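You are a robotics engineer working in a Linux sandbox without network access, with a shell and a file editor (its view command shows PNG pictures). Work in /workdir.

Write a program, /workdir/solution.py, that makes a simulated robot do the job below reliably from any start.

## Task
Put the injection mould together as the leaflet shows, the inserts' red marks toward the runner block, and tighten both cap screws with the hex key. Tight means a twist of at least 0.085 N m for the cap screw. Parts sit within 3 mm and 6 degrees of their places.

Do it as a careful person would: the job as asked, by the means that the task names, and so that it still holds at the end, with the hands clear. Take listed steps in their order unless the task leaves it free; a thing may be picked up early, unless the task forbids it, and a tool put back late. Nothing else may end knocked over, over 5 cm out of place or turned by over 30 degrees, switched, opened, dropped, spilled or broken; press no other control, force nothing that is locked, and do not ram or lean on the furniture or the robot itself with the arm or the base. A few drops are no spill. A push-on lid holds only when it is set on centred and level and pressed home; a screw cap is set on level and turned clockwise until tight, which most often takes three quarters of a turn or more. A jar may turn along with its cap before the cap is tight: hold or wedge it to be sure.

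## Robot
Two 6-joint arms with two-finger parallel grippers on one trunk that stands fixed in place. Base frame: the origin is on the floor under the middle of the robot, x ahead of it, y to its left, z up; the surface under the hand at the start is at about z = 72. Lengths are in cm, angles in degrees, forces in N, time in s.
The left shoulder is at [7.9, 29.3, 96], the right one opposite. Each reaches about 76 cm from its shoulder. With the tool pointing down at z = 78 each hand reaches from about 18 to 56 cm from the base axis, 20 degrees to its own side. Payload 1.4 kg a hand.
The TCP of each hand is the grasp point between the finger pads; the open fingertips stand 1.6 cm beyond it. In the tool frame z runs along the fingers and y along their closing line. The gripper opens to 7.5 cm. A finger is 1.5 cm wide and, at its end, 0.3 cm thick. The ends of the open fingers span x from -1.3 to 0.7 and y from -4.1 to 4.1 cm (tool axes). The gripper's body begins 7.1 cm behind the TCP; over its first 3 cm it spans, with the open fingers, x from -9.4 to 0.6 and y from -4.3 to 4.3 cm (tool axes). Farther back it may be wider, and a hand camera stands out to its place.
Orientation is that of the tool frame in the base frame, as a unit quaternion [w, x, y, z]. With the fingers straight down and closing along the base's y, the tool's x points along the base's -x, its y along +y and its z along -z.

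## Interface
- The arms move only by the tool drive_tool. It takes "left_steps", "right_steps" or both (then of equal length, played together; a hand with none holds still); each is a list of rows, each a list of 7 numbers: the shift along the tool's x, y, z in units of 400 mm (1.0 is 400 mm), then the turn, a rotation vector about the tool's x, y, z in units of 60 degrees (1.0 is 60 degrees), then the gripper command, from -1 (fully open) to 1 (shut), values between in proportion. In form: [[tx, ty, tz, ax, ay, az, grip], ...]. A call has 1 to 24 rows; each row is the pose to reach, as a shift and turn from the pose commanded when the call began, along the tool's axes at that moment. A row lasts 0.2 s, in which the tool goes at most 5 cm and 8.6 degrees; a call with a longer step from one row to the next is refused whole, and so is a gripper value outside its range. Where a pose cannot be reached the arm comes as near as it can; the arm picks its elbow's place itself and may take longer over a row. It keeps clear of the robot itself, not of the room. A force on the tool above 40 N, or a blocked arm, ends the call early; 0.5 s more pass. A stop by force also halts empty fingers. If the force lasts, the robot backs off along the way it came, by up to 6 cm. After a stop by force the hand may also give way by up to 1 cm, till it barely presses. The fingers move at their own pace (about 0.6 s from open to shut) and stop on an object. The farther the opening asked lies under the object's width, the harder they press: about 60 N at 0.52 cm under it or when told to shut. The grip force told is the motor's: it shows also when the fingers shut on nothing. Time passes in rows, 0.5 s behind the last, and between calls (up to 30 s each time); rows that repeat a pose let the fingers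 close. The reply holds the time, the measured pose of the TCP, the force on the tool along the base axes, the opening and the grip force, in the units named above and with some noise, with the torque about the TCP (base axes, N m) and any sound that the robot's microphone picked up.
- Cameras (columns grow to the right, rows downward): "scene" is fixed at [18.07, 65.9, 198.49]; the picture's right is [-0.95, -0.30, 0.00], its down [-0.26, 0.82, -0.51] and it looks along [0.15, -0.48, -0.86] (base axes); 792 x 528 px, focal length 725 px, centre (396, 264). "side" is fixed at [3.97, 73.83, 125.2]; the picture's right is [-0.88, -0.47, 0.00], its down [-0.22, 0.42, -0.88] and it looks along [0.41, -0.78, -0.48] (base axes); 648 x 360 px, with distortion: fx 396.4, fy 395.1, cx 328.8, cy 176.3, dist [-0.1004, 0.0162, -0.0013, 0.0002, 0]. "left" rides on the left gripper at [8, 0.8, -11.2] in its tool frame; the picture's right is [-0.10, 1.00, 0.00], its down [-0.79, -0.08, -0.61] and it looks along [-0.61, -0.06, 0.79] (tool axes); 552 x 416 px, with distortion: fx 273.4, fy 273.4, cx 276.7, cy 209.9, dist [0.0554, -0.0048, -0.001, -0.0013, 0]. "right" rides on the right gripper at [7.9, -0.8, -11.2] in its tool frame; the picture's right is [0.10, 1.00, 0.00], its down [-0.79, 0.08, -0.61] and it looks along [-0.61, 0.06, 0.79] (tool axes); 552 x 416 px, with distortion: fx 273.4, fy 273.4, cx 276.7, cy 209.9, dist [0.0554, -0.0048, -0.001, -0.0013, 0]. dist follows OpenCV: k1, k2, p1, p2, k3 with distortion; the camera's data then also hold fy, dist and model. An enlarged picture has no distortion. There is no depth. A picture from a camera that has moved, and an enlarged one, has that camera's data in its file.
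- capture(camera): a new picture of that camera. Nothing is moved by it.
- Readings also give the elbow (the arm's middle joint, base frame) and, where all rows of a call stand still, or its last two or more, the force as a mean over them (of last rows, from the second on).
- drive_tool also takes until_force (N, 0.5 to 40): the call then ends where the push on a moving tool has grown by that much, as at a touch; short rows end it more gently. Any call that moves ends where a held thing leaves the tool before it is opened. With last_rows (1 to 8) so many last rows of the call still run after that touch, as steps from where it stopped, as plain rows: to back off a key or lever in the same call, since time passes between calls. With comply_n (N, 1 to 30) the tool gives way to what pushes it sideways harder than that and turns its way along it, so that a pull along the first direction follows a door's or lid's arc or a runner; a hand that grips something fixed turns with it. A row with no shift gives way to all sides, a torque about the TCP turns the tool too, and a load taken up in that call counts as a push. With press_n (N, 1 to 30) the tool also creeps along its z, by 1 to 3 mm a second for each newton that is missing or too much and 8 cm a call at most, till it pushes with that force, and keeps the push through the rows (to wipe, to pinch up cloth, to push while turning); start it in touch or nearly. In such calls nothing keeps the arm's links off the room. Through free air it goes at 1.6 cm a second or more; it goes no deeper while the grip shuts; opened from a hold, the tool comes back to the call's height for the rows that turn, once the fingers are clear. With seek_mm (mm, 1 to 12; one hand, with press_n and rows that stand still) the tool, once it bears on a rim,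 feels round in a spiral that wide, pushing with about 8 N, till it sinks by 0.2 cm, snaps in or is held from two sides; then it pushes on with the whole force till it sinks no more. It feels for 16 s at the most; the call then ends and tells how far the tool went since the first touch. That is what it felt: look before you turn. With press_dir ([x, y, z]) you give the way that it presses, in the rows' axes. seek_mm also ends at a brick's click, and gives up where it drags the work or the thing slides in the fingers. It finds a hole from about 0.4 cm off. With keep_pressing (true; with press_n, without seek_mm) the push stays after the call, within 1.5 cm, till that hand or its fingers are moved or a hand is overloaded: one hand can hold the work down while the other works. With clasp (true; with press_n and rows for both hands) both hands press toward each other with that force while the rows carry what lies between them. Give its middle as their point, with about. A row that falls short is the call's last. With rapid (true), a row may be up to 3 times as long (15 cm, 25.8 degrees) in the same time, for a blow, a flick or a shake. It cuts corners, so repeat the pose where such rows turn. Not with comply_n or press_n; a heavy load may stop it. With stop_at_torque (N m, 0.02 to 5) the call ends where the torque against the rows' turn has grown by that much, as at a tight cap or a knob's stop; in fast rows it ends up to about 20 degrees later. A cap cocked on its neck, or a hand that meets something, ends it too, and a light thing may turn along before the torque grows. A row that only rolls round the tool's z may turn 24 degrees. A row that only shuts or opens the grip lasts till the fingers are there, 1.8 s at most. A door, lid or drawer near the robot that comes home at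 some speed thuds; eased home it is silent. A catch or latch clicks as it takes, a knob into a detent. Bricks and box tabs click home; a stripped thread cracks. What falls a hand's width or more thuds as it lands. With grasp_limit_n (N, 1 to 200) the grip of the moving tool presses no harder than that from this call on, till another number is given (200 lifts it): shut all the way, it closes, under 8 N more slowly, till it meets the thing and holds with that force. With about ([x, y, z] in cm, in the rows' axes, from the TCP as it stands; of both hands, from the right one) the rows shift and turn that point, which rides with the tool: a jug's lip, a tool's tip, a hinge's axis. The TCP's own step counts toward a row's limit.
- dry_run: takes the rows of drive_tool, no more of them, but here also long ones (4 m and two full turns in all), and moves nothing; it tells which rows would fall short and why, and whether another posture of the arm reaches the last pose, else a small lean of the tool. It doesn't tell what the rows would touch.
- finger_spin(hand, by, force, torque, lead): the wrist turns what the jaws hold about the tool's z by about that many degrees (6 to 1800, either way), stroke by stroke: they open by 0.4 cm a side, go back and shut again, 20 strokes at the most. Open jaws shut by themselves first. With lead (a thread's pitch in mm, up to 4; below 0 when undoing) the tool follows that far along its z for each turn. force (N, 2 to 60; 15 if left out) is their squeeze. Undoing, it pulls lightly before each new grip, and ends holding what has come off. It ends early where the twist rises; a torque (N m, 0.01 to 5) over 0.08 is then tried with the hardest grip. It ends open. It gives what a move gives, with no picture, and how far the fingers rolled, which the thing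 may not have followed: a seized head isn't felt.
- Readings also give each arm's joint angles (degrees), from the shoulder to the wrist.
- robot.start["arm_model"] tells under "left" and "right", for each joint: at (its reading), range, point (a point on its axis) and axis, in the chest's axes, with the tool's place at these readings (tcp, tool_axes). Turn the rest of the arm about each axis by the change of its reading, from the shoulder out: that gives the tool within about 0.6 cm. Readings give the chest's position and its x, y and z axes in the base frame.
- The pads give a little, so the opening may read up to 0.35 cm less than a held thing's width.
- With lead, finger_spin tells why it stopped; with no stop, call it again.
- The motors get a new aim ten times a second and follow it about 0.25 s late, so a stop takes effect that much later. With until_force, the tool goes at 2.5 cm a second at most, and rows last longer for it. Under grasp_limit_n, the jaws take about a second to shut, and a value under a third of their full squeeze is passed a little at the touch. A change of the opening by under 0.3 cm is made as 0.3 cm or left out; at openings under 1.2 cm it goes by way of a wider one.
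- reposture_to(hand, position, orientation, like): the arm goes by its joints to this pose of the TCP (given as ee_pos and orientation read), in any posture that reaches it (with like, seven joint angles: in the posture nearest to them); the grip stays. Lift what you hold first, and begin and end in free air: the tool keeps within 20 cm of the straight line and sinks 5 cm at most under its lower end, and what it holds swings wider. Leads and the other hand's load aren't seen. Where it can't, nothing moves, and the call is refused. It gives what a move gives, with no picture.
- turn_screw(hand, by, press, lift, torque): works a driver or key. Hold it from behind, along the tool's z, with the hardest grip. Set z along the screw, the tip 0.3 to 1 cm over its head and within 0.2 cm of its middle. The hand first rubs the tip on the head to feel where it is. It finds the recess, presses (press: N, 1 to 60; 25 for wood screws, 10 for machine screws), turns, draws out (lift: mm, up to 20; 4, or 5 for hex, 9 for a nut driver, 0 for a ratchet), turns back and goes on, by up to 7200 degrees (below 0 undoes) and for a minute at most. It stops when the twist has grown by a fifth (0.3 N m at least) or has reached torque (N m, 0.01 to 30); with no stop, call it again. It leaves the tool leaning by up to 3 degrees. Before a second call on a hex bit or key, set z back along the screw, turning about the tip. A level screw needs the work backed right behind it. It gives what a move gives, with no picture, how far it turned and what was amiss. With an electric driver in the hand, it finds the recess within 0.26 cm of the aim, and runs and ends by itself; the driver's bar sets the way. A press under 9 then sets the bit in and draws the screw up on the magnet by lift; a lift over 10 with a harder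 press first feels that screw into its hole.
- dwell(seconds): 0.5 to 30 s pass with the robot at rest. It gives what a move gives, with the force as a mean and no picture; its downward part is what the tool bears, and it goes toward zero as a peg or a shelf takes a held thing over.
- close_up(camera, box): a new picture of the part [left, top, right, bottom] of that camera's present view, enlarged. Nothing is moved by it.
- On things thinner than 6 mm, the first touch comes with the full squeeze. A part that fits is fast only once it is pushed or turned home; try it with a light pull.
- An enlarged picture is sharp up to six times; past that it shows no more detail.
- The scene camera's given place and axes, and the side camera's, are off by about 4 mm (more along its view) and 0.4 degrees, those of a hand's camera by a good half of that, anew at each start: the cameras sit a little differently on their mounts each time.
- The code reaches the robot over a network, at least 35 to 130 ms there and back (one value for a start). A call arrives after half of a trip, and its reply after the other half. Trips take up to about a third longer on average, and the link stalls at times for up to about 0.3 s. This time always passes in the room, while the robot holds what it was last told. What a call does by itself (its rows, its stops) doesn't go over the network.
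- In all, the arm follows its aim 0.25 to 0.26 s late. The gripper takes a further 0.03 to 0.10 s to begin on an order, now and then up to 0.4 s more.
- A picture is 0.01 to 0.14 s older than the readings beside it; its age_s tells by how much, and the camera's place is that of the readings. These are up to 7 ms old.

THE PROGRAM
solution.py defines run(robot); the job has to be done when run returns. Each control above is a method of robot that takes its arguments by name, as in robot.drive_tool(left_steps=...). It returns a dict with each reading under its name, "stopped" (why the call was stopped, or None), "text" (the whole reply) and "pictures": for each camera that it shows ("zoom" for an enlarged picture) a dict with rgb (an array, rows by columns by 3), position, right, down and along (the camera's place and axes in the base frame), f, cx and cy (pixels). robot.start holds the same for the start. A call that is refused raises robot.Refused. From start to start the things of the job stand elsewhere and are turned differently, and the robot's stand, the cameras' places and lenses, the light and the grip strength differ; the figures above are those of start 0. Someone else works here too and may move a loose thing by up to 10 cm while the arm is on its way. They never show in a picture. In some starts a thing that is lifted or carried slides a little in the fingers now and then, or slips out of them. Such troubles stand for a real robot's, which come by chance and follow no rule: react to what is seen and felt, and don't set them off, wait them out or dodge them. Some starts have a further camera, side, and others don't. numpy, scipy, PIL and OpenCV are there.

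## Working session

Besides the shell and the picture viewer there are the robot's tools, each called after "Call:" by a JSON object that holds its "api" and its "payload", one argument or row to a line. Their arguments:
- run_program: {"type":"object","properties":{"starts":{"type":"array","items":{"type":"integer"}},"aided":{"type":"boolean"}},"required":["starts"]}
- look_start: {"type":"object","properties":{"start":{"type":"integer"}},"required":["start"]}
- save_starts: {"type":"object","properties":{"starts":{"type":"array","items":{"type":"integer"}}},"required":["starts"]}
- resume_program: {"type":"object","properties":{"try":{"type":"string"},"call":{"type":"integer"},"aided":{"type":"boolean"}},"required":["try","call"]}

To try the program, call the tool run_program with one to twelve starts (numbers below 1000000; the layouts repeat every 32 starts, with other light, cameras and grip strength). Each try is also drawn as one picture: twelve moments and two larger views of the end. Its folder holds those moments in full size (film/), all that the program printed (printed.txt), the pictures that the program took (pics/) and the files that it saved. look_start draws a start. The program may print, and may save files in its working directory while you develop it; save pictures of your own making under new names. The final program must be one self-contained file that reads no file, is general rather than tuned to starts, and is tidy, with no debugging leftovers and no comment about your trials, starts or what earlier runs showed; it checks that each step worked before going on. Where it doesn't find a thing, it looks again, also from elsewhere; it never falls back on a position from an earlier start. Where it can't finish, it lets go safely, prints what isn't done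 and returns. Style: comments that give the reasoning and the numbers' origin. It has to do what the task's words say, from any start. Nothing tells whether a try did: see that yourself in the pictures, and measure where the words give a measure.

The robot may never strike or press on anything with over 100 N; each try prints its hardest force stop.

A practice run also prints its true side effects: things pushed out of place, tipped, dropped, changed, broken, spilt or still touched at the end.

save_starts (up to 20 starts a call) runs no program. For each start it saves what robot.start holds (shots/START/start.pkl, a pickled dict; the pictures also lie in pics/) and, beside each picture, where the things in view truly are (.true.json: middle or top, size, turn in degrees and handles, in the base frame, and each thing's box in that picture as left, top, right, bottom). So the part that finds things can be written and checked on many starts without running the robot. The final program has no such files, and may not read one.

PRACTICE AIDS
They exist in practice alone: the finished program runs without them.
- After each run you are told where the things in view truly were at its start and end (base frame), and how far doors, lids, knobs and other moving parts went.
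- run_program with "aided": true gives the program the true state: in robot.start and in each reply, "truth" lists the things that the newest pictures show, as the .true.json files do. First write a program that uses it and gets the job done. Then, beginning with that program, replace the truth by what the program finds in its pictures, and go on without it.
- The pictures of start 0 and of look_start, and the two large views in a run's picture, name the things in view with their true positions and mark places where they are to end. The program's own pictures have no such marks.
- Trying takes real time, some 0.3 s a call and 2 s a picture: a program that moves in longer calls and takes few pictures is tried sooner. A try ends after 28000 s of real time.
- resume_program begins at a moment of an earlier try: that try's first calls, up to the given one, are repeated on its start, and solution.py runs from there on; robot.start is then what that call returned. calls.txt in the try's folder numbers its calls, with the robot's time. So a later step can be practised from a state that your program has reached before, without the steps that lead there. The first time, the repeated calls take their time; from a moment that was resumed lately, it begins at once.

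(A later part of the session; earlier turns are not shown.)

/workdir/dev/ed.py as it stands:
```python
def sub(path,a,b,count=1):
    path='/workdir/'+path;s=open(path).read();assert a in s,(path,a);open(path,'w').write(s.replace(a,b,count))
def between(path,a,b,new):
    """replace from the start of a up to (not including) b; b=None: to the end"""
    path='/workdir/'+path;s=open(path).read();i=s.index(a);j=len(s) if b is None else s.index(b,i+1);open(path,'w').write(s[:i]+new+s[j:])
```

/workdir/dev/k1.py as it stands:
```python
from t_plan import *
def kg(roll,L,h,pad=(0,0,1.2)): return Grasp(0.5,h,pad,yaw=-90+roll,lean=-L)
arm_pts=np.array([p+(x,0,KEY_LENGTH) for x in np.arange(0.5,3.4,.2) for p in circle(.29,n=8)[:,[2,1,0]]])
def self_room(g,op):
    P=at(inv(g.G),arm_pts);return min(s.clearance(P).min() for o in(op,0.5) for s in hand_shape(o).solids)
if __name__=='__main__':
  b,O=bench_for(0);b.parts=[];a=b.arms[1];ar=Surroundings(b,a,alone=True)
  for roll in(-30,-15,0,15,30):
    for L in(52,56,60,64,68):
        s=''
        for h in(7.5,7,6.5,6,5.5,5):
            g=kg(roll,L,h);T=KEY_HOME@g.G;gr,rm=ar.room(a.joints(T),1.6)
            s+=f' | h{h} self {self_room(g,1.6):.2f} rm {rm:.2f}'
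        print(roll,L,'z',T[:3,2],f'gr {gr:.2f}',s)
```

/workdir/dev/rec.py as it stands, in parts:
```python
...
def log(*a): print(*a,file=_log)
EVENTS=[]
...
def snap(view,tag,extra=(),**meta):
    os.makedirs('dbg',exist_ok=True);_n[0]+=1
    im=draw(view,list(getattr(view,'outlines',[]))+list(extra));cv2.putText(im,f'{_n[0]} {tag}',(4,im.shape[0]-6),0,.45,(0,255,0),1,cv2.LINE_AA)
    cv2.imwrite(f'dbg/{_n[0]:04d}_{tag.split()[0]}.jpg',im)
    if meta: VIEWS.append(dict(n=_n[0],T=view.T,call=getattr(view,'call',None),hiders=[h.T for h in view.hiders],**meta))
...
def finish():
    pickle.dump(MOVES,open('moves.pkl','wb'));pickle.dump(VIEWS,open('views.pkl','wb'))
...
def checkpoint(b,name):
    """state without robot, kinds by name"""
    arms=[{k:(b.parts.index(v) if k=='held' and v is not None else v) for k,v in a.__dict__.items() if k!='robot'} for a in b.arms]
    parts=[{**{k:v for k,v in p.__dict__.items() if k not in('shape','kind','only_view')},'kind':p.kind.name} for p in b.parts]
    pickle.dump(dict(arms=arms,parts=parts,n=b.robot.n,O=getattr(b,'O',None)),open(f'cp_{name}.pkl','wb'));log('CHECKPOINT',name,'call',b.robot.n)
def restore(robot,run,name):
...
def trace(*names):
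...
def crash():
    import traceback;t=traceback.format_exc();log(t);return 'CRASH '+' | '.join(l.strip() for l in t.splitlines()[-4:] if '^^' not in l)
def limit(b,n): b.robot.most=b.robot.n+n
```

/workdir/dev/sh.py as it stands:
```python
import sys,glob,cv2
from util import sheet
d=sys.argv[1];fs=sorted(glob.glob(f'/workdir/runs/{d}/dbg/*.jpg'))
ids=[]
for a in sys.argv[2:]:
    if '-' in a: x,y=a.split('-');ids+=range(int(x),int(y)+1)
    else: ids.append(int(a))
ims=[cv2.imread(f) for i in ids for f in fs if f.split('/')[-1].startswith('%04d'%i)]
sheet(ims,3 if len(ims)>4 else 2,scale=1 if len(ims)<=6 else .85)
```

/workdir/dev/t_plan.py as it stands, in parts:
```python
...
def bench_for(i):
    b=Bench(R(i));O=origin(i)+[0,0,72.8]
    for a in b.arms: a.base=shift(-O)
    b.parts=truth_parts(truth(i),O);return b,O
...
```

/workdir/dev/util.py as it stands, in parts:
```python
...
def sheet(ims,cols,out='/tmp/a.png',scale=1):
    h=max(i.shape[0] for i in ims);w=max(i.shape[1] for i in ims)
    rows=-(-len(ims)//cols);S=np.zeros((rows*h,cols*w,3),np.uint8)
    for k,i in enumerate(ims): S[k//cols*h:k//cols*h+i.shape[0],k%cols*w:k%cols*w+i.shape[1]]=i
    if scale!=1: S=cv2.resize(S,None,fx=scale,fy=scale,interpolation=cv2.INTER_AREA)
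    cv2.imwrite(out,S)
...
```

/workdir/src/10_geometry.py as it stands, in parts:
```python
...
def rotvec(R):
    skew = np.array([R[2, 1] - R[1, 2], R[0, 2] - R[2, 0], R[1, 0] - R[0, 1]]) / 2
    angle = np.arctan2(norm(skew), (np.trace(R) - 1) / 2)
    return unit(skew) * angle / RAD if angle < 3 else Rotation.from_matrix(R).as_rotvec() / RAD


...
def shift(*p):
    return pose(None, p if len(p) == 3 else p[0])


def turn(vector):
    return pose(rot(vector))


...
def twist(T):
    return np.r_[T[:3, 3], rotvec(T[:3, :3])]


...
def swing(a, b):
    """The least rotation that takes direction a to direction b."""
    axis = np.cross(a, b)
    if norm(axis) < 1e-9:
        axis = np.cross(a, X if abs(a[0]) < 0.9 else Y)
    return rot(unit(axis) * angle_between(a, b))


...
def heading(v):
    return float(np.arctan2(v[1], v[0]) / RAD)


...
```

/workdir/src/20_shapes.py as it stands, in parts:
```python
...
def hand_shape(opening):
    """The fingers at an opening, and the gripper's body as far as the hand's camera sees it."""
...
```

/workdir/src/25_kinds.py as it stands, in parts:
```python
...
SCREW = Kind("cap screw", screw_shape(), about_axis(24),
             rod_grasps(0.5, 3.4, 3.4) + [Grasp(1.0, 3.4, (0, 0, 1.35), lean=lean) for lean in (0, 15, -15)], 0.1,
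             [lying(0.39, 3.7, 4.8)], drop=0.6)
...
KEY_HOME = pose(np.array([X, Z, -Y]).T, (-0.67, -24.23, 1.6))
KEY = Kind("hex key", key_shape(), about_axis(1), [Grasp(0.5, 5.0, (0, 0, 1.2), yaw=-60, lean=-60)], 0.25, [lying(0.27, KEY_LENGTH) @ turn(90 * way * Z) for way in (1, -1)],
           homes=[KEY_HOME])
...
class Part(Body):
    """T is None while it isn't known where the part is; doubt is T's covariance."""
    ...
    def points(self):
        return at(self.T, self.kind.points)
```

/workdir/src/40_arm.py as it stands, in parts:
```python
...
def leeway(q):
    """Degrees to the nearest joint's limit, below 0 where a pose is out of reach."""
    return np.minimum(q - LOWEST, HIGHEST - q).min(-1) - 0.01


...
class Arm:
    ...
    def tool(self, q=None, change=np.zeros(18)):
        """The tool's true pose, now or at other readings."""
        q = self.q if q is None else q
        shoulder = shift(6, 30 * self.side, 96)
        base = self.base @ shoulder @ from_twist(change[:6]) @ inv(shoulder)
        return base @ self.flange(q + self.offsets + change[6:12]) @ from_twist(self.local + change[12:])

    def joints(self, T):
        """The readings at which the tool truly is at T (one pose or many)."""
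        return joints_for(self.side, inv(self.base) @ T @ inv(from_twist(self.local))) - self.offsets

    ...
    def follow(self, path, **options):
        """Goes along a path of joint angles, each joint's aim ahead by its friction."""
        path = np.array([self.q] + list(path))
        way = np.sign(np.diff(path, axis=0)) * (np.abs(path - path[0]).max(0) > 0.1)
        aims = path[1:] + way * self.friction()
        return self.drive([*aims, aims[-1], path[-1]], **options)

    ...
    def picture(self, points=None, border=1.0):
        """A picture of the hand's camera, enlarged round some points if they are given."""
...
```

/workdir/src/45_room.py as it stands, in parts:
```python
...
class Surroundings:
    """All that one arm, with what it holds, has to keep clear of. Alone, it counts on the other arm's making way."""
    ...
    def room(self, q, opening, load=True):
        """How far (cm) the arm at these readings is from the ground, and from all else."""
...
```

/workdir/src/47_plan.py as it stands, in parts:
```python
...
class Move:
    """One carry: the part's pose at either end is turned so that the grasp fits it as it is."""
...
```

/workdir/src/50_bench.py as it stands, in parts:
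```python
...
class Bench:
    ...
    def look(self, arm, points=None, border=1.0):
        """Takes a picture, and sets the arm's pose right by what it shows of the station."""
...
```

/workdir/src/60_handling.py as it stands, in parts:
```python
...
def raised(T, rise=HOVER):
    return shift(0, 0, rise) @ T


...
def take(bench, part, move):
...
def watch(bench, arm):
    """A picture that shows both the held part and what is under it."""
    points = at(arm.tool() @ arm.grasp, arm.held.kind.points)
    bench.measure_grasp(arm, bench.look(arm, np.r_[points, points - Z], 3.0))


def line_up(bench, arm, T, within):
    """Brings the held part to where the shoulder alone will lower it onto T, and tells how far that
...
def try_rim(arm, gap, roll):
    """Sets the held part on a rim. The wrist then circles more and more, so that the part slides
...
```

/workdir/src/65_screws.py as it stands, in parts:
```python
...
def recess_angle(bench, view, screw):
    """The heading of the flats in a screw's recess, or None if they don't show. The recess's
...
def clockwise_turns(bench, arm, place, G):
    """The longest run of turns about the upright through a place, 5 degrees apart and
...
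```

```bash
cd /workdir; cat > dev/k4.py <<'E'
from k1 import *
b,O=bench_for(0);b.parts=[];a=b.arms[1];ar=Surroundings(b,a,alone=True)
for roll in(0,10,15,20,25,30):
    s=f'roll {roll} '
    for L in(52,56,60,64,68):
        g=kg(roll,L,5.0);T=KEY_HOME@g.G;gr,rm=ar.room(a.joints(T),1.8)
        s+=f' | L{L} corner {at(T,hand_shape(1.8).solids[4].corners)[:,2].min():.2f} rm {rm:.2f} self {self_room(g,1.8):.2f}'
    print(s)
for i in (0,1,2,4,6,7,9,10,12,21,23,27):
    b,O=bench_for(i)
    done=[]
    for kind,g,_ in STEPS: p=Part(kind,raised(g,-kind.drop));p.fitted=True;done.append(p)
    b.parts=done;a=b.arms[1];ar=Surroundings(b,a,alone=True);s=f'{i} {O[:2]} pick'
    for roll,L in((15,60),(20,60),(20,64),(25,64),(30,66),(30,70)):
        g=kg(roll,L,5.0);T=KEY_HOME@g.G;q=a.joints(T);q2=a.joints(raised(T,2.5));s+=f' [{roll}/{L}: {min(leeway(q),leeway(q2)):.0f} el {q[2]:.0f}/{q2[2]:.0f}]'
    print(s)
    for L in (60,66,70):
      g=kg(30,L,5.0);s=f'    L{L}'
      for hole in SCREW_HOLES:
        yaws=np.arange(-60,300,5);ok=[]
        for y in yaws:
            q=a.joints(shift(*hole,5.7)@turn(y*Z)@g.G)
            if leeway(q)>5 and q[2]>35 and min(ar.room(q,.5))>.5: ok.append(y)
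        runs=np.split(ok,np.flatnonzero(np.diff(ok)>5)+1)
        s+=f' {hole}: '+','.join(f'{r[0]}..{r[-1]}' for r in runs if len(r))
      print(s)
E
./p dev/k4.py
```

```text
roll 0  | L52 corner 0.93 rm 0.35 self -0.09 | L56 corner 1.73 rm 0.36 self 0.20 | L60 corner 2.53 rm 0.50 self 0.50 | L64 corner 3.32 rm 0.69 self 0.80 | L68 corner 4.11 rm 0.89 self 1.09
roll 10  | L52 corner -0.01 rm 0.30 self -0.00 | L56 corner 0.78 rm 0.37 self 0.30 | L60 corner 1.56 rm 0.39 self 0.59 | L64 corner 2.34 rm 0.53 self 0.89 | L68 corner 3.11 rm 0.60 self 1.18
roll 15  | L52 corner -0.47 rm 0.21 self 0.05 | L56 corner 0.30 rm 0.37 self 0.34 | L60 corner 1.07 rm 0.39 self 0.64 | L64 corner 1.84 rm 0.45 self 0.93 | L68 corner 2.60 rm 0.60 self 1.23
roll 20  | L52 corner -0.91 rm 0.12 self 0.09 | L56 corner -0.16 rm 0.37 self 0.39 | L60 corner 0.59 rm 0.39 self 0.69 | L64 corner 1.34 rm 0.42 self 0.98 | L68 corner 2.07 rm 0.54 self 1.27
roll 25  | L52 corner -1.33 rm 0.04 self 0.14 | L56 corner -0.60 rm 0.29 self 0.44 | L60 corner 0.12 rm 0.39 self 0.74 | L64 corner 0.84 rm 0.42 self 1.03 | L68 corner 1.55 rm 0.46 self 1.32
roll 30  | L52 corner -1.73 rm -0.05 self 0.20 | L56 corner -1.04 rm 0.20 self 0.49 | L60 corner -0.35 rm 0.39 self 0.79 | L64 corner 0.34 rm 0.42 self 1.08 | L68 corner 1.02 rm 0.46 self 1.37
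0 [ 39.5 -14.5] pick [15/60: 39 el 96/96] [20/60: 44 el 99/99] [20/64: 49 el 104/104] [25/64: 51 el 107/108] [30/66: 48 el 113/113] [30/70: 51 el 118/118]
    L60 (0.0, -7.0): 0..150 (0.0, 7.0): 15..175
    L66 (0.0, -7.0): 0..55,95..145 (0.0, 7.0): 20..130,165..170
    L70 (0.0, -7.0): 5..50,100..145 (0.0, 7.0): 20..125
1 [ 44.5 -24.5] pick [15/60: 10 el 43/43] [20/60: 16 el 51/51] [20/64: 24 el 60/60] [25/64: 30 el 66/66] [30/66: 39 el 74/75] [30/70: 46 el 81/81]
    L60 (0.0, -7.0): -20..135 (0.0, 7.0): 0..160
    L66 (0.0, -7.0): -15..130 (0.0, 7.0): 0..130
    L70 (0.0, -7.0): -10..130 (0.0, 7.0): 5..125
2 [ 44.5 -14.5] pick [15/60: 35 el 83/83] [20/60: 41 el 88/88] [20/64: 46 el 92/92] [25/64: 51 el 97/97] [30/66: 49 el 103/103] [30/70: 52 el 108/108]
    L60 (0.0, -7.0): -5..150 (0.0, 7.0): 10..170
    L66 (0.0, -7.0): -5..150 (0.0, 7.0): 15..130,165..170
    L70 (0.0, -7.0): 0..145 (0.0, 7.0): 15..125
4 [ 44.5 -19.5] pick [15/60: 24 el 67/67] [20/60: 30 el 72/73] [20/64: 36 el 79/79] [25/64: 42 el 83/83] [30/66: 48 el 90/91] [30/70: 51 el 96/96]
    L60 (0.0, -7.0): -15..145 (0.0, 7.0): 5..165
    L66 (0.0, -7.0): -10..140 (0.0, 7.0): 10..130
    L70 (0.0, -7.0): -5..135 (0.0, 7.0): 10..125
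6 [39.5 -9.5] pick [15/60: 48 el 107/107] [20/60: 51 el 111/111] [20/64: 54 el 115/115] [25/64: 51 el 119/119] [30/66: 46 el 124/124] [30/70: 42 el 128/128]
    L60 (0.0, -7.0): 5..160 (0.0, 7.0): 20..180
    L66 (0.0, -7.0): 10..155 (0.0, 7.0): 20..130,165..175
    L70 (0.0, -7.0): 10..65,100..150 (0.0, 7.0): 25..125,170..175
7 [44.5 -4.5] pick [15/60: 53 el 104/105] [20/60: 51 el 109/109] [20/64: 54 el 112/112] [25/64: 52 el 117/117] [30/66: 47 el 123/123] [30/70: 44 el 126/126]
    L60 (0.0, -7.0): 5..165 (0.0, 7.0): 20..180
    L66 (0.0, -7.0): 10..160 (0.0, 7.0): 25..130,165..175
    L70 (0.0, -7.0): 10..160 (0.0, 7.0): 25..125,170..175
9 [ 49.5 -14.5] pick [15/60: 29 el 66/66] [20/60: 36 el 73/73] [20/64: 41 el 78/78] [25/64: 49 el 84/84] [30/66: 49 el 91/91] [30/70: 53 el 96/96]
    L60 (0.0, -7.0): -10..150 (0.0, 7.0): 5..165
    L66 (0.0, -7.0): -5..150 (0.0, 7.0): 10..130,165..165
    L70 (0.0, -7.0): -5..145 (0.0, 7.0): 10..125
10 [44.5 -9.5] pick [15/60: 45 el 95/95] [20/60: 50 el 99/100] [20/64: 54 el 103/103] [25/64: 51 el 108/108] [30/66: 50 el 114/114] [30/70: 52 el 118/118]
    L60 (0.0, -7.0): 0..160 (0.0, 7.0): 15..175
    L66 (0.0, -7.0): 5..155 (0.0, 7.0): 15..130,165..175
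    L70 (0.0, -7.0): 5..155 (0.0, 7.0): 20..125,170..170
12 [ 39.5 -19.5] pick [15/60: 29 el 81/81] [20/60: 34 el 85/85] [20/64: 39 el 91/91] [25/64: 44 el 94/94] [30/66: 48 el 100/100] [30/70: 51 el 106/105]
    L60 (0.0, -7.0): -10..55,75..140 (0.0, 7.0): 10..165
    L66 (0.0, -7.0): -5..40,90..135 (0.0, 7.0): 15..130
    L70 (0.0, -7.0): 0..35,95..135 (0.0, 7.0): 15..125
21 [49.5 -9.5] pick [15/60: 39 el 80/80] [20/60: 47 el 86/86] [20/64: 51 el 90/90] [25/64: 51 el 95/95] [30/66: 51 el 102/102] [30/70: 54 el 106/106]
    L60 (0.0, -7.0): -5..160 (0.0, 7.0): 15..170
    L66 (0.0, -7.0): 0..155 (0.0, 7.0): 15..130,165..170
    L70 (0.0, -7.0): 0..155 (0.0, 7.0): 15..125
23 [39.5 -4.5] pick [15/60: 53 el 117/117] [20/60: 49 el 121/121] [20/64: 46 el 124/124] [25/64: 42 el 128/128] [30/66: 37 el 133/133] [30/70: 33 el 137/137]
    L60 (0.0, -7.0): 10..165 (0.0, 7.0): 20..185
    L66 (0.0, -7.0): 15..165 (0.0, 7.0): 25..130,165..185
    L70 (0.0, -7.0): 15..160 (0.0, 7.0): 30..125,170..180
27 [ 39.5 -24.5] pick [15/60: 17 el 63/63] [20/60: 22 el 67/68] [20/64: 29 el 74/74] [25/64: 33 el 78/78] [30/66: 41 el 85/85] [30/70: 48 el 91/91]
    L60 (0.0, -7.0): -20..45,70..135 (0.0, 7.0): 5..155
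    L66 (0.0, -7.0): -15..30,85..130 (0.0, 7.0): 10..70,90..130
    L70 (0.0, -7.0): -10..25,90..125 (0.0, 7.0): 10..60,100..125
```

```bash
cd /workdir; ./p - <<'E'
from ed import *
sub('src/25_kinds.py','yaw=-60, lean=-60)]','yaw=-75, lean=-60)]')
E
cat > solution.py <<'E'
import sys; sys.path.insert(0,'/workdir/dev')
import rec;from rec import *
rec.trace('take','fit_in','lay_down','line_up','try_rim','back_off','press_down','let_go','recover','search','watch','second_look');from rec import *
def tr(r): return [(t['centre'],t['yaw'],t['tilt']) for t in r.get('truth',[]) if t['name'] in('cap screw','hex key')]
def run(robot):
    b=restore(robot,'031_start0','16');out=''
    rec.limit(b,200)
    try:
        a=b.arms[1];key=[p for p in b.parts if p.kind is KEY][0];g=KEY.grasps[0];log(key.T);key.T=KEY_HOME
        screw=min([p for p in b.parts if p.kind is SCREW],key=lambda p:p.T[1,3])
        b.go(a,raised(shift(0,-7,SCREW_HOME)@SCREW.grasps[14].G,3));b.look(a);ang=recess_angle(b,a.picture(screw.points()),screw);log('recess',ang,tr(b.robot.last))
        take(b,key,Move(a,g,KEY_HOME,KEY_HOME,(1.9,1.9),True));log(a.opening,tr(b.robot.last),twist(a.grasp@g.G));checkpoint(b,'taken')
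        v=a.picture();snap(v,'held');log(tr(b.robot.last))
        turns=clockwise_turns(b,a,(0,-7,6.0),g.G);h0=heading(turns[0][:3,0]);log(h0,len(turns))
        yaw=h0-10-(h0-10+30-ang)%60;goal=shift(0,-7,5.99)@turn(yaw*Z);log('yaw',yaw)
        b.go(a,raised(goal,2)@inv(a.grasp));b.look(a);watch(b,a);log(tr(b.robot.last))
        gap=line_up(b,a,goal,(0.05,2.0));log(gap,tr(b.robot.last));checkpoint(b,'lined')
        for cam,box in(('scene',None),('left',None)): b.robot.capture(camera=cam)
        try_rim(a,gap,1.0);watch(b,a);log(tr(b.robot.last));checkpoint(b,'tried')
    except Setback as e: out+=f' SETBACK {e}'
    except Exception: out+=crash()
    finally: finish();print(out,EVENTS)
E
```

```text
(no output)
```

Call:
{"api": "resume_program", "payload": {
  "try": "031_start0",
  "call": 1630,
  "aided": true
}}

```text
start 0: the program ran to its end; ended at 2157 s after 41 calls; force stops 0; side effects: mould key is still touched; picture: runs/034_start0/film.png
truly, at the start (base frame, cm): guide pillar middle [49.0, 24.5, 76.0], turned -90.0 degrees; guide pillar middle [49.0, 20.0, 76.0], turned -90.0 degrees; guide pillar middle [49.0, 15.5, 76.0], turned -90.0 degrees; guide pillar middle [49.0, 11.0, 76.0], turned -90.0 degrees; brass sprue pin middle [41.5, 10.6, 74.9], turned -90.0 degrees; runner block middle [53.2, 7.0, 74.0], turned -175.0 degrees; cavity insert middle [34.0, 34.3, 73.2], turned -102.0 degrees; cavity insert middle [54.4, 21.2, 74.0], turned -73.0 degrees; core pin middle [30.2, 8.7, 74.1], turned 115.0 degrees; core pin middle [54.7, 30.9, 73.3], turned -41.0 degrees; core pin middle [31.3, 25.0, 74.1], turned -170.0 degrees; core pin middle [22.0, 5.7, 73.3], turned 125.0 degrees; mould plate middle [52.6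, -28.0, 73.5], turned 85.0 degrees; sprue bush middle [32.0, -45.0, 75.4], turned -90.0 degrees; locating ring middle [28.1, -63.5, 72.5], turned 159.0 degrees; cap screw middle [54.1, -47.0, 73.2], turned 37.0 degrees
truly, at the end (base frame, cm): guide pillar middle [37.9, -5.5, 76.2], turned 145.0 degrees; guide pillar middle [37.8, -23.5, 76.2], turned -83.0 degrees; guide pillar middle [41.1, -5.5, 76.2], turned -40.0 degrees; guide pillar middle [41.0, -23.5, 76.2], turned -125.0 degrees; runner block middle [39.4, -14.5, 75.6], turned 90.0 degrees; cavity insert middle [39.4, -18.1, 75.6], turned -90.0 degrees; cavity insert middle [39.4, -10.9, 75.6], turned 90.0 degrees; mould plate middle [39.5, -14.4, 77.5], turned 90.0 degrees; sprue bush middle [39.4, -14.5, 78.2], turned 20.0 degrees; locating ring middle [39.4, -14.5, 78.7], turned -112.0 degrees; cap screw middle [39.5, -7.5, 76.9], turned -87.0 degrees; cap screw middle [39.4, -21.5, 76.9], turned -24.0 degrees; hex key middle [38.6, -20.4, 83.2], turned -64.0 degrees; mould bolster middle [39.4, -14.5, 74.2], turned -90.0 degrees; mould board middle [40.0, -14.5, 73.7], turned -90.0 degrees; leaflet middle [71.0, -11.2, 85.3], turned -92.0 degrees
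 []
```

```bash
cd /workdir; cat runs/034_start0/log.txt | cut -c1-200| head -80; ls runs/034_start0/dbg; ./p dev/sh.py 034_start0 7-15
```

```text
[[  1.     0.     0.    -0.72]
 [  0.    -0.01  -1.   -24.25]
 [ -0.     1.    -0.01   1.69]
 [  0.     0.     0.     1.  ]]
    follow 13 [-18.62  -1.61   3.7   -3.53   0.37 -71.78] err [-0.28 -0.18  0.73 -0.55  0.22  0.77] tip [-0.15 -0.2  -0.17]
  look #1 right t=2115.0 ok=True 437/492 [ 0.15 -0.16  0.05 -0.09 -0.17  0.25]
  track #2 cap screw True 0.93/45 [-0.02 -0.15 -0.07  0.12 -0.05  0.  ]
recess -22.57433583436415 [([39.5, -7.5, 76.9], -87.0, 0), ([39.4, -21.5, 76.9], -24.0, 0), ([40.3, -43.5, 74.4], -90.0, 0)]
> take hex key
    follow 23 [-55.4   14.81  -2.04  -1.04  30.66 -27.55] err [-0.14 -0.03  0.34  0.36 -0.67  0.96] tip [-0.46  0.04 -0.15]
  look #3 right t=2123.6 ok=True 270/273 [-0.26 -0.02 -0.07  0.08 -0.26  0.41]
  track #4 hex key True 0.98/181 [-0.01 -0.05 -0.04  0.24  0.02  0.02]
    follow 4 [ 0.35  3.37  0.02 -3.82  1.13 -0.63] err [-0.11 -0.04 -0.11  0.31  0.07  0.13] tip [-0.04 -0.04  0.09]
  track #5 hex key True 0.91/175 [ 0.05 -0.    0.07  0.11 -0.05  0.  ]
    follow 3 [ 0.07  1.93 -0.07 -2.12 -0.17 -0.16] err [-0.17  0.16  0.06  0.62 -0.22  0.16] tip [-0.31  0.08 -0.06]
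  track #6 hex key True 0.92/163 [ 0.    0.    0.06  0.03 -0.12  0.  ]
    jerk [-0.83  0.39 -0.  ] -> [-0.16 -0.   -0.   -0.6   0.38  0.1 ]
  track #7 hex key True 0.92/164 [-0.03 -0.01  0.07  0.   -0.07  0.02]
    follow 5 [ 0.01 -5.29  0.02  5.26  0.   -0.01] err [-0.01  0.34 -0.73  0.5  -0.02  0.01] tip [ 0.13 -0.13  0.03]
  track #8 hex key True 0.99/87 [ 0.01 -0.    0.01  0.01 -0.19 -0.03]
0.46 [([40.2, -43.6, 78.0], -90.0, 1)] [ 0.   -0.01 -0.04 -0.07 -0.36  0.17]
CHECKPOINT taken call 1647
[([40.2, -43.5, 77.9], -90.0, 1)]
165.0 32
yaw 127.42566416563585
    follow 22 [ 39.7  -45.17  52.16 -63.33  12.93  76.45] err [-0.52  0.59  0.02  0.55 -0.01 -0.35] tip [-0.23 -0.26 -0.43]
  look #10 right t=2140.1 ok=True 353/365 [ 0.4   0.08  0.01 -0.12  0.38  0.13]
> watch
  look  right t=2140.1 ok=True 305/319 [ 0.    0.   -0.    0.03 -0.   -0.01]
  track #11 hex key True 1.00/60 [ 0.01 -0.02  0.01 -0.09 -0.18 -0.02]
< watch [-0.57 -7.36  7.21] [0.09 1.68] 126.7 [0.6, 0.6, -1.3] t 2140.1
[([39.5, -7.5, 76.9], -87.0, 0), ([39.4, -21.5, 76.9], -24.0, 0), ([38.0, -20.8, 84.9], -6.0, 89)]
> line_up
    follow 2 [ 0.71  3.04  0.16 -4.91 -0.01 -0.04] err [-0.5  -0.21  0.45  0.41  0.01  0.14] tip [-0.3  -0.27 -0.19]
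> watch
  look  right t=2141.8 ok=True 309/336 [ 0.01 -0.08 -0.07  0.13 -0.04  0.02]
  track #12 hex key True 1.00/59 [ 0.01 -0.02  0.01 -0.14 -0.17 -0.02]
< watch [ 0.01 -7.39  6.42] [-0.    0.44] 126.9 [-0.6, 0.6, 0.3] t 2141.8
    jerk [-1.62  1.19 -0.  ] -> [-0.21 -0.07  0.02 -1.09  0.99  0.  ]
> watch
  look  right t=2143.0 ok=True 284/308 [-0.03  0.06  0.06 -0.07  0.   -0.08]
  track #13 hex key True 1.00/59 [ 0.01 -0.02  0.01 -0.09 -0.15 -0.02]
< watch [ 0.36 -7.13  6.8 ] [ 0.57 -0.73] 127.5 [1.3, 1.5, -1.0] t 2143.0
    jerk [-0.57  0.34 -0.12] -> [-0.09  0.01  0.   -0.1   0.3   0.  ]
> watch
  look  right t=2144.2 ok=True 281/303 [-0.    0.02  0.01 -0.04 -0.02  0.01]
  track #14 hex key True 0.98/59 [ 0.   -0.01  0.   -0.04 -0.13 -0.02]
< watch [ 0.36 -7.08  6.86] [ 0.77 -0.79] 127.6 [0.9, 0.9, -0.6] t 2144.2
    jerk [-0.53  0.16 -0.  ] -> [-0.15 -0.02  0.03 -0.89  0.33 -0.01]
> watch
  look  right t=2145.3 ok=True 264/295 [ 0.02  0.    0.02 -0.01  0.03 -0.02]
  track #15 hex key True 1.00/59 [ 0.01 -0.02  0.01 -0.11 -0.14 -0.02]
< watch [ 0.68 -7.07  7.08] [ 0.99 -1.71] 127.7 [-0.4, 1.0, -2.0] t 2145.3
    follow 1 [ 1.32  0.36 -1.04  1.95 -1.89 -0.56] err [-0.5  -0.28  0.3   0.03  0.56  0.47] tip [-0.1  -0.16  0.07]
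> watch
  look  right t=2146.7 ok=True 292/315 [ 0.03 -0.14 -0.1   0.2  -0.05  0.05]
  track #16 hex key True 1.00/59 [ 0.   -0.01  0.01 -0.09 -0.12 -0.02]
< watch [ 0.49 -7.17  6.8 ] [ 0.12 -0.37] 127.4 [-2.0, -0.2, -0.8] t 2146.7
    jerk [-0.15  0.43 -0.19] -> [-0.22  0.   -0.01 -0.1   0.23  0.1 ]
> watch
  look  right t=2147.8 ok=True 289/311 [-0.04  0.1   0.03 -0.07  0.02 -0.01]
  track #17 hex key True 1.00/59 [ 0.01 -0.02  0.01 -0.11 -0.14 -0.02]
< watch [ 0.51 -7.13  6.88] [ 0.26 -0.52] 127.4 [-0.5, -0.1, -1.2] t 2147.8
    jerk [-0.14  0.32 -0.15] -> [-0.16  0.02  0.   -0.2   0.57  0.01]
> watch
  look  right t=2149.1 ok=True 276/303 [-0.02  0.05  0.03 -0.08  0.01 -0.02]
  track #18 hex key True 1.00/59 [ 0.01 -0.02  0.01 -0.11 -0.13 -0.02]
< watch [ 0.52 -6.99  6.99] [ 0.66 -0.7 ] 127.7 [-0.1, 0.6, -0.8] t 2149.1
< line_up [ 0.52 -6.99  6.99] [ 0.66 -0.7 ] 127.7 [-0.1, 0.6, -0.8] t 2149.1
0.9962105505594518 [([39.5, -7.5, 76.9], -87.0, 0), ([39.4, -21.5, 76.9], -24.0, 0), ([38.9, -20.4, 84.6], -126.0, 91)]
CHECKPOINT lined call 1666
> try_rim
< try_rim [-0.05 -6.9   5.44] [1.1  0.76] 128.5 [-0.5, -0.8, 8.0] t 2156.4
> watch
  look  right t=2156.4 ok=True 318/341 [-0.14 -0.11 -0.02  0.06  0.   -0.31]
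  track #19 hex key True 1.00/48 [ 0.   -0.    0.    0.01 -0.12 -0.02]
< watch [ 0.08 -6.95  5.56] [0.83 0.61] 128.6 [-0.5, -0.8, 8.0] t 2156.4
[([39.5, -7.5, 76.9], -87.0, 0), ([39.4, -21.5, 76.9], -24.0, 0), ([38.6, -20.4, 83.2], -64.0, 90)]
CHECKPOINT tried call 1671
0001_look.jpg
0002_track.jpg
0003_look.jpg
0004_track.jpg
0005_track.jpg
0006_track.jpg
0007_track.jpg
0008_track.jpg
0009_held.jpg
0010_look.jpg
0011_track.jpg
0012_track.jpg
0013_track.jpg
0014_track.jpg
0015_track.jpg
0016_track.jpg
0017_track.jpg
0018_track.jpg
0019_track.jpg
```

View /tmp/a.png

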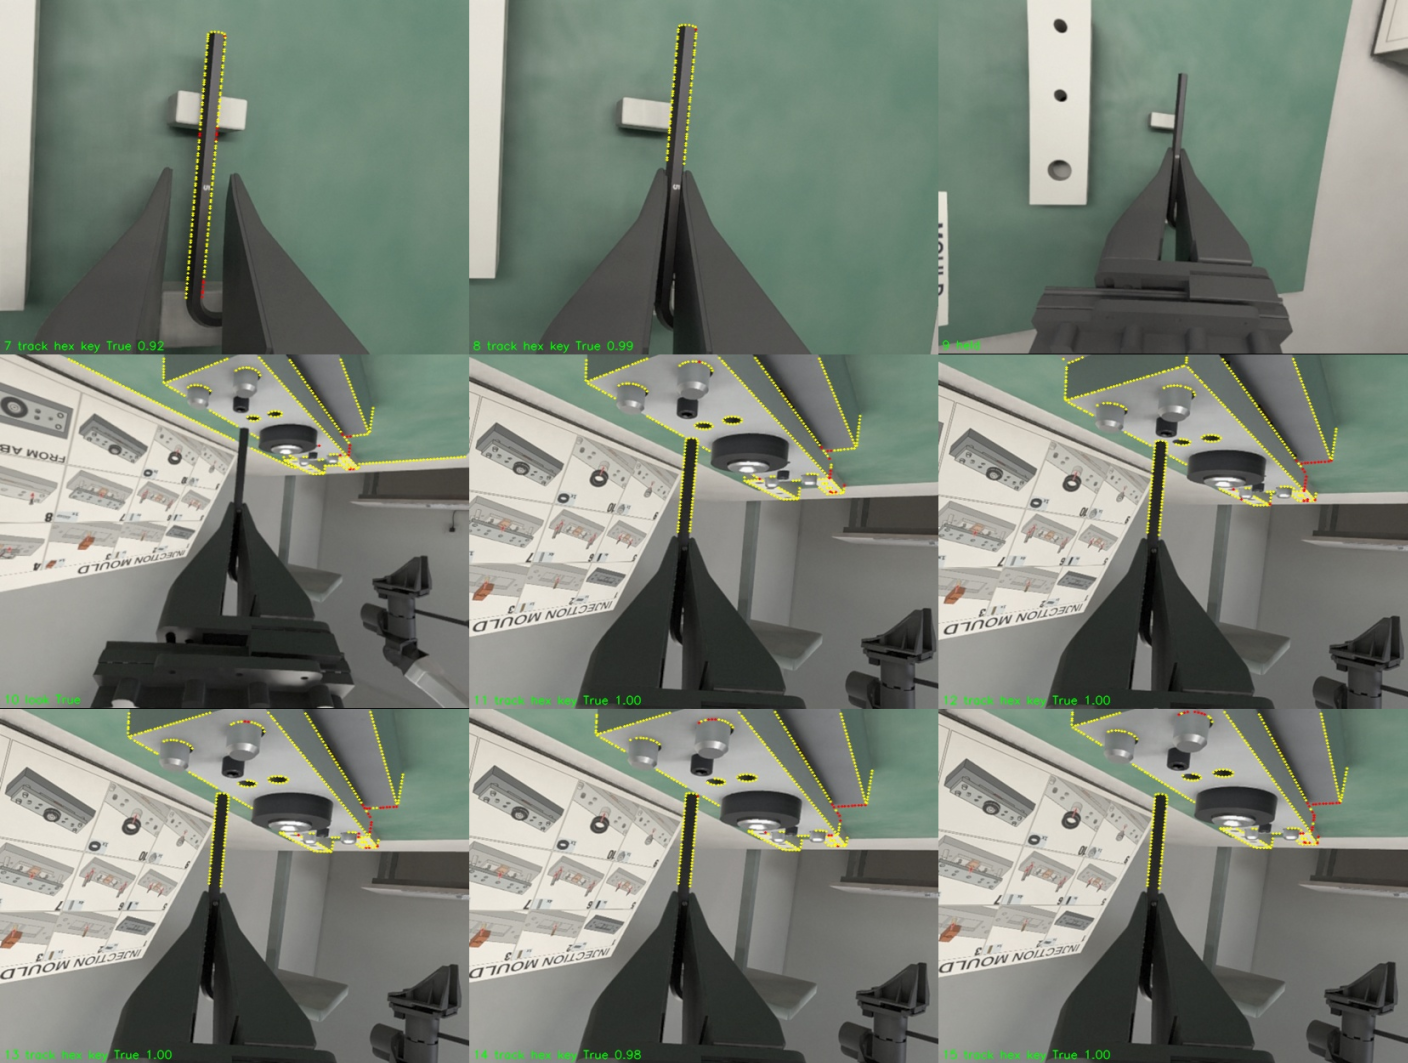

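```bash
cd /workdir; ls runs/034_start0/pics | tail -8; ./p - <<'E'
import cv2,glob
from util import sheet
fs=sorted(glob.glob('/workdir/runs/034_start0/pics/*.png'))
ims=[cv2.imread(f) for f in fs[-4:]]
z=cv2.resize(ims[-1][20:160,170:360],None,fx=3,fy=3,interpolation=cv2.INTER_CUBIC)
z=(255*(z/255.)**.6).astype('uint8')
sheet(ims[1:]+[z],2)
E
```

```text
1743_zoom.json
1743_zoom.png
1744_scene.json
1744_scene.png
1745_left.json
1745_left.png
1748_zoom.json
1748_zoom.png
```

View /tmp/a.png

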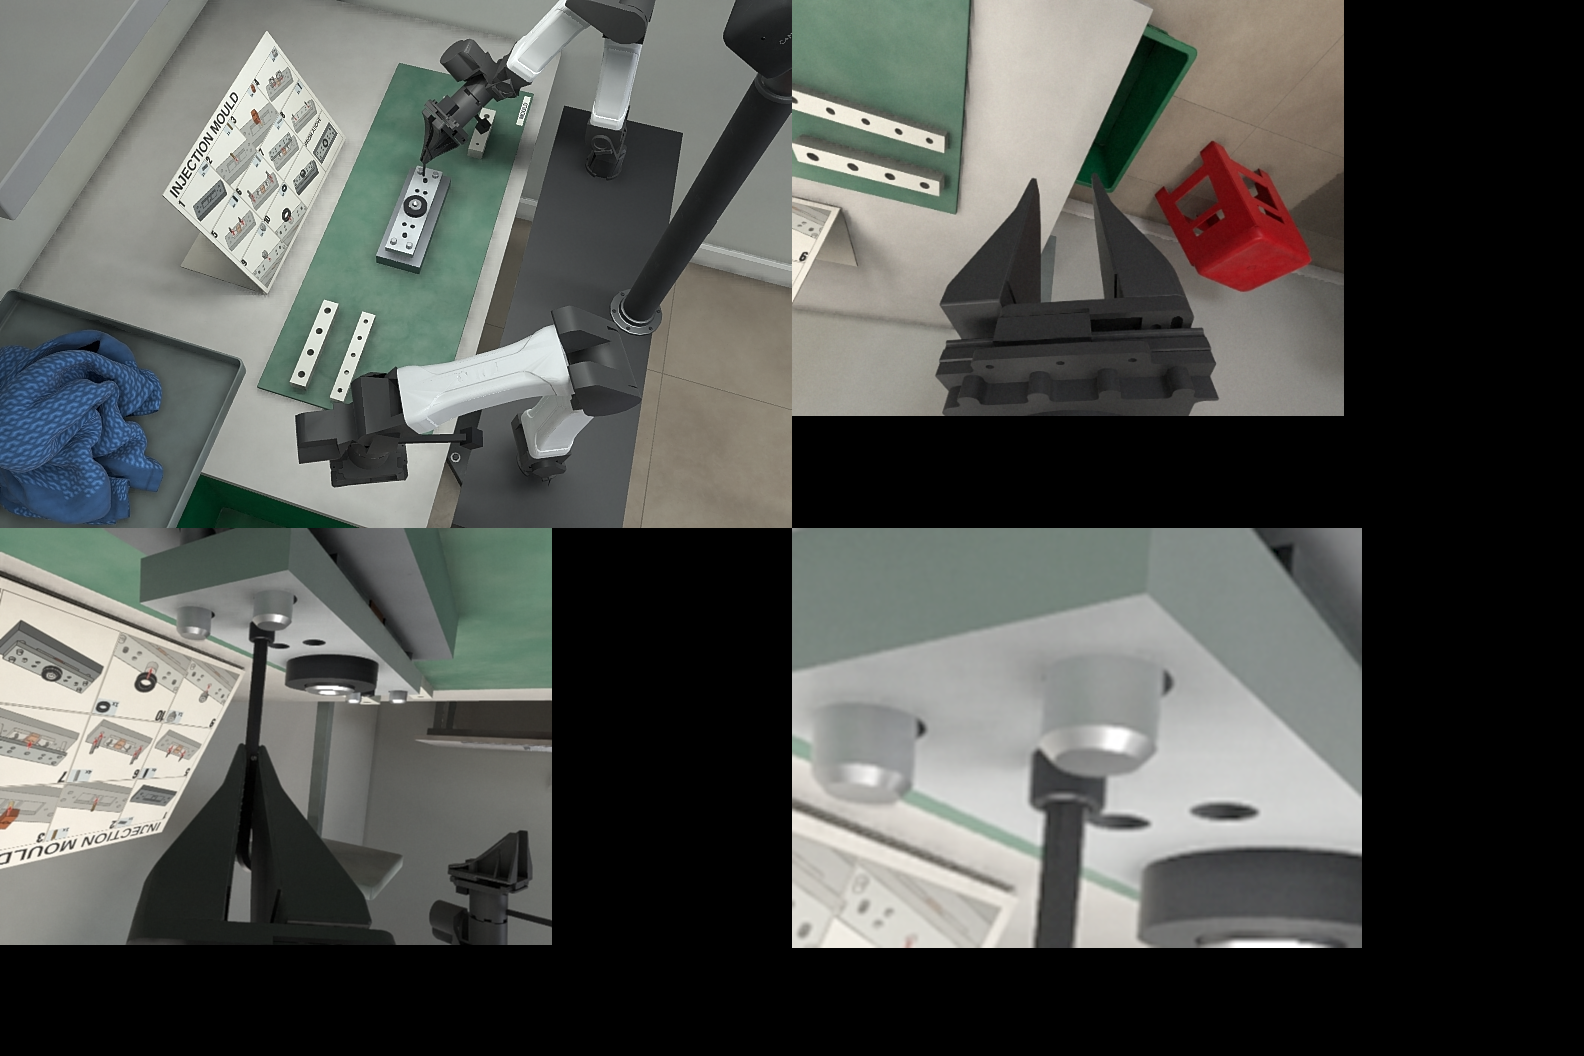

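```bash
cd /workdir; cat > solution.py <<'E'
import sys; sys.path.insert(0,'/workdir/dev')
import rec;from rec import *
def tr(r): return [(t['centre'],t['yaw'],t['tilt']) for t in r.get('truth',[]) if t['name'] in('cap screw','hex key') and t['centre'][1]<-14]
def run(robot):
    b=restore(robot,'034_start0','tried');out=''
    rec.limit(b,200)
    try:
        a=b.arms[1];key=a.held
        h=heading((a.tool()@a.grasp)[:3,0])
        for k in range(1,15):
            goal=shift(0,-7,5.6-0.5)@turn((h-8*k)*Z)
            path=[a.joints(shift(0,-7,5.1)@turn((h-8*k+d)*Z)@inv(a.grasp)) for d in(6,4,2,0)]
            a.follow(path);r=a.reply
            watch(b,a);T=key.T
            log('STEP',k,'want',round(h-8*k,1),'is',round(heading(T[:3,0]),1),T[:3,3],rotvec(swing(Z,T[:3,2]))[:2],'open',r['right_opening'],r['right_grip_force'],r['right_force'],r['right_ft_torque'],tr(b.robot.last),[l for l in r['text'].split('\n') if 'sound' in l.lower()])
        checkpoint(b,'turned')
    except Setback as e: out+=f' SETBACK {e}'
    except Exception: out+=crash()
    finally: finish();print(out,EVENTS)
E
```

```text
(no output)
```

Call:
{"api": "resume_program", "payload": {
  "try": "034_start0",
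  "call": 1671,
  "aided": true
}}

```text
start 0: the program ran to its end; ended at 2184 s after 28 calls; force stops 0; side effects: mould key is still touched; picture: runs/035_start0/film.png
truly, at the start (base frame, cm): guide pillar middle [49.0, 24.5, 76.0], turned -90.0 degrees; guide pillar middle [49.0, 20.0, 76.0], turned -90.0 degrees; guide pillar middle [49.0, 15.5, 76.0], turned -90.0 degrees; guide pillar middle [49.0, 11.0, 76.0], turned -90.0 degrees; brass sprue pin middle [41.5, 10.6, 74.9], turned -90.0 degrees; runner block middle [53.2, 7.0, 74.0], turned -175.0 degrees; cavity insert middle [34.0, 34.3, 73.2], turned -102.0 degrees; cavity insert middle [54.4, 21.2, 74.0], turned -73.0 degrees; core pin middle [30.2, 8.7, 74.1], turned 115.0 degrees; core pin middle [54.7, 30.9, 73.3], turned -41.0 degrees; core pin middle [31.3, 25.0, 74.1], turned -170.0 degrees; core pin middle [22.0, 5.7, 73.3], turned 125.0 degrees; mould plate middle [52.6, -28.0, 73.5], turned 85.0 degrees; sprue bush middle [32.0, -45.0, 75.4], turned -90.0 degrees; locating ring middle [28.1, -63.5, 72.5], turned 159.0 degrees; cap screw middle [54.1, -47.0, 73.2], turned 37.0 degrees
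truly, at the end (base frame, cm): guide pillar middle [37.9, -5.5, 76.2], turned 145.0 degrees; guide pillar middle [37.7, -23.5, 76.2], turned -83.0 degrees; guide pillar middle [41.1, -5.5, 76.2], turned -40.0 degrees; guide pillar middle [40.9, -23.5, 76.2], turned -125.0 degrees; core pin middle [38.5, -18.8, 76.7], turned -162.0 degrees; core pin middle [40.2, -18.8, 76.7], turned 108.0 degrees; mould plate middle [39.4, -14.4, 77.5], turned 89.0 degrees; sprue bush middle [39.4, -14.5, 78.2], turned 20.0 degrees; locating ring middle [39.4, -14.5, 78.7], turned -113.0 degrees; cap screw middle [39.3, -21.5, 76.9], turned -75.0 degrees; hex key middle [40.3, -20.4, 83.2], turned -35.0 degrees; mould bolster middle [39.4, -14.5, 74.2], turned -90.0 degrees; mould board middle [40.0, -14.5, 73.7], turned -90.0 degrees; leaflet middle [71.0, -11.2, 85.3], turned -92.0 degrees
 []
```

```bash
cd /workdir; grep -E "STEP|STOP|PRINT" runs/035_start0/log.txt | cut -c1-260;  ./p dev/sh.py 035_start0 1 3 5 7 9 10 11 12 14
```

```text
STEP 1 want 120.6 is 121.8 [ 0.13 -6.95  5.58] [ 1.01 -1.49] open 0.46 59.5 [-2.7, -1.1, 3.5] [-0.14, 0.18, 0.27] [([39.4, -21.5, 76.9], -24.0, 0)] []
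STEP 2 want 112.6 is 114.1 [ 0.23 -6.9   5.57] [ 0.55 -1.41] open 0.48 59.4 [-1.6, -2.6, 2.0] [-0.02, 0.09, 0.28] [([39.4, -21.5, 76.9], -24.0, 0)] []
STEP 3 want 104.6 is 105.9 [ 0.3  -6.91  5.58] [ 0.36 -1.68] open 0.48 59.8 [-2.4, -3.0, 1.2] [-0.02, 0.05, 0.22] [([39.4, -21.5, 76.9], -24.0, 0)] []
STEP 4 want 96.6 is 97.8 [ 0.39 -6.92  5.58] [ 0.09 -1.57] open 0.48 60.0 [-0.2, -0.3, 0.8] [0.04, -0.03, 0.19] [([39.4, -21.5, 76.9], -24.0, 0)] []
STEP 5 want 88.6 is 89.9 [ 0.56 -6.93  5.58] [-0.48 -1.4 ] open 0.46 59.5 [4.6, 0.0, -3.8] [0.2, -0.47, 0.33] [([39.4, -21.5, 76.9], -24.0, 0)] []
STEP 6 want 80.6 is 82.6 [ 0.72 -6.97  5.59] [-1.04 -1.72] open 0.44 59.6 [5.5, -0.9, -7.1] [0.16, -0.78, 0.61] [([39.4, -21.5, 76.9], -24.0, 0)] []
STEP 7 want 72.6 is 75.0 [ 0.75 -7.07  5.59] [-1.54 -1.44] open 0.46 60.2 [6.7, -3.1, -6.5] [-0.03, -0.97, 0.83] [([39.4, -21.5, 76.9], -30.0, 0)] []
STEP 8 want 64.6 is 66.7 [ 0.78 -7.18  5.59] [-1.73 -1.4 ] open 0.46 60.1 [5.5, -4.3, -6.6] [-0.11, -0.98, 0.9] [([39.4, -21.5, 76.9], -38.0, 0), ([39.4, -20.0, 83.2], 13.0, 85)] []
STEP 9 want 56.6 is 58.7 [ 0.85 -7.32  5.57] [-1.74 -1.31] open 0.48 60.2 [4.5, -5.2, -6.1] [-0.31, -1.03, 0.95] [([39.4, -21.5, 76.9], -45.0, 0), ([39.6, -20.0, 83.2], 2.0, 84)] []
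STEP 10 want 48.6 is 49.9 [ 0.85 -7.47  5.56] [-1.87 -1.07] open 0.48 60.3 [5.8, -4.5, -5.1] [-0.49, -0.93, 1.06] [([39.4, -21.5, 76.9], -53.0, 0), ([39.8, -20.1, 83.2], -8.0, 84)] []
STEP 11 want 40.6 is 41.7 [ 0.83 -7.61  5.57] [-2.4  -1.31] open 0.48 60.0 [6.2, -3.6, -5.8] [-0.7, -0.96, 1.14] [([39.4, -21.5, 76.9], -60.0, 0), ([39.9, -20.1, 83.2], -16.0, 84)] []
STEP 12 want 32.6 is 34.1 [ 0.79 -7.75  5.57] [-2.51 -1.13] open 0.5 60.0 [3.6, -3.1, -5.9] [-0.72, -0.86, 1.18] [([39.4, -21.5, 76.9], -66.0, 0), ([40.1, -20.2, 83.2], -25.0, 84)] []
STEP 13 want 24.6 is 25.6 [ 0.77 -7.96  5.57] [-4.06 -1.31] open 0.5 60.1 [2.8, -3.6, -4.5] [-0.58, -0.71, 1.11] [([39.3, -21.5, 76.9], -70.0, 0), ([40.2, -20.3, 83.2], -26.0, 84)] []
STEP 14 want 16.6 is 18.9 [ 0.64 -8.06  5.59] [-4.24 -1.  ] open 0.5 60.1 [2.6, -4.2, -5.7] [-0.7, -0.56, 1.22] [([39.3, -21.5, 76.9], -75.0, 0), ([40.3, -20.4, 83.2], -35.0, 84)] []
```

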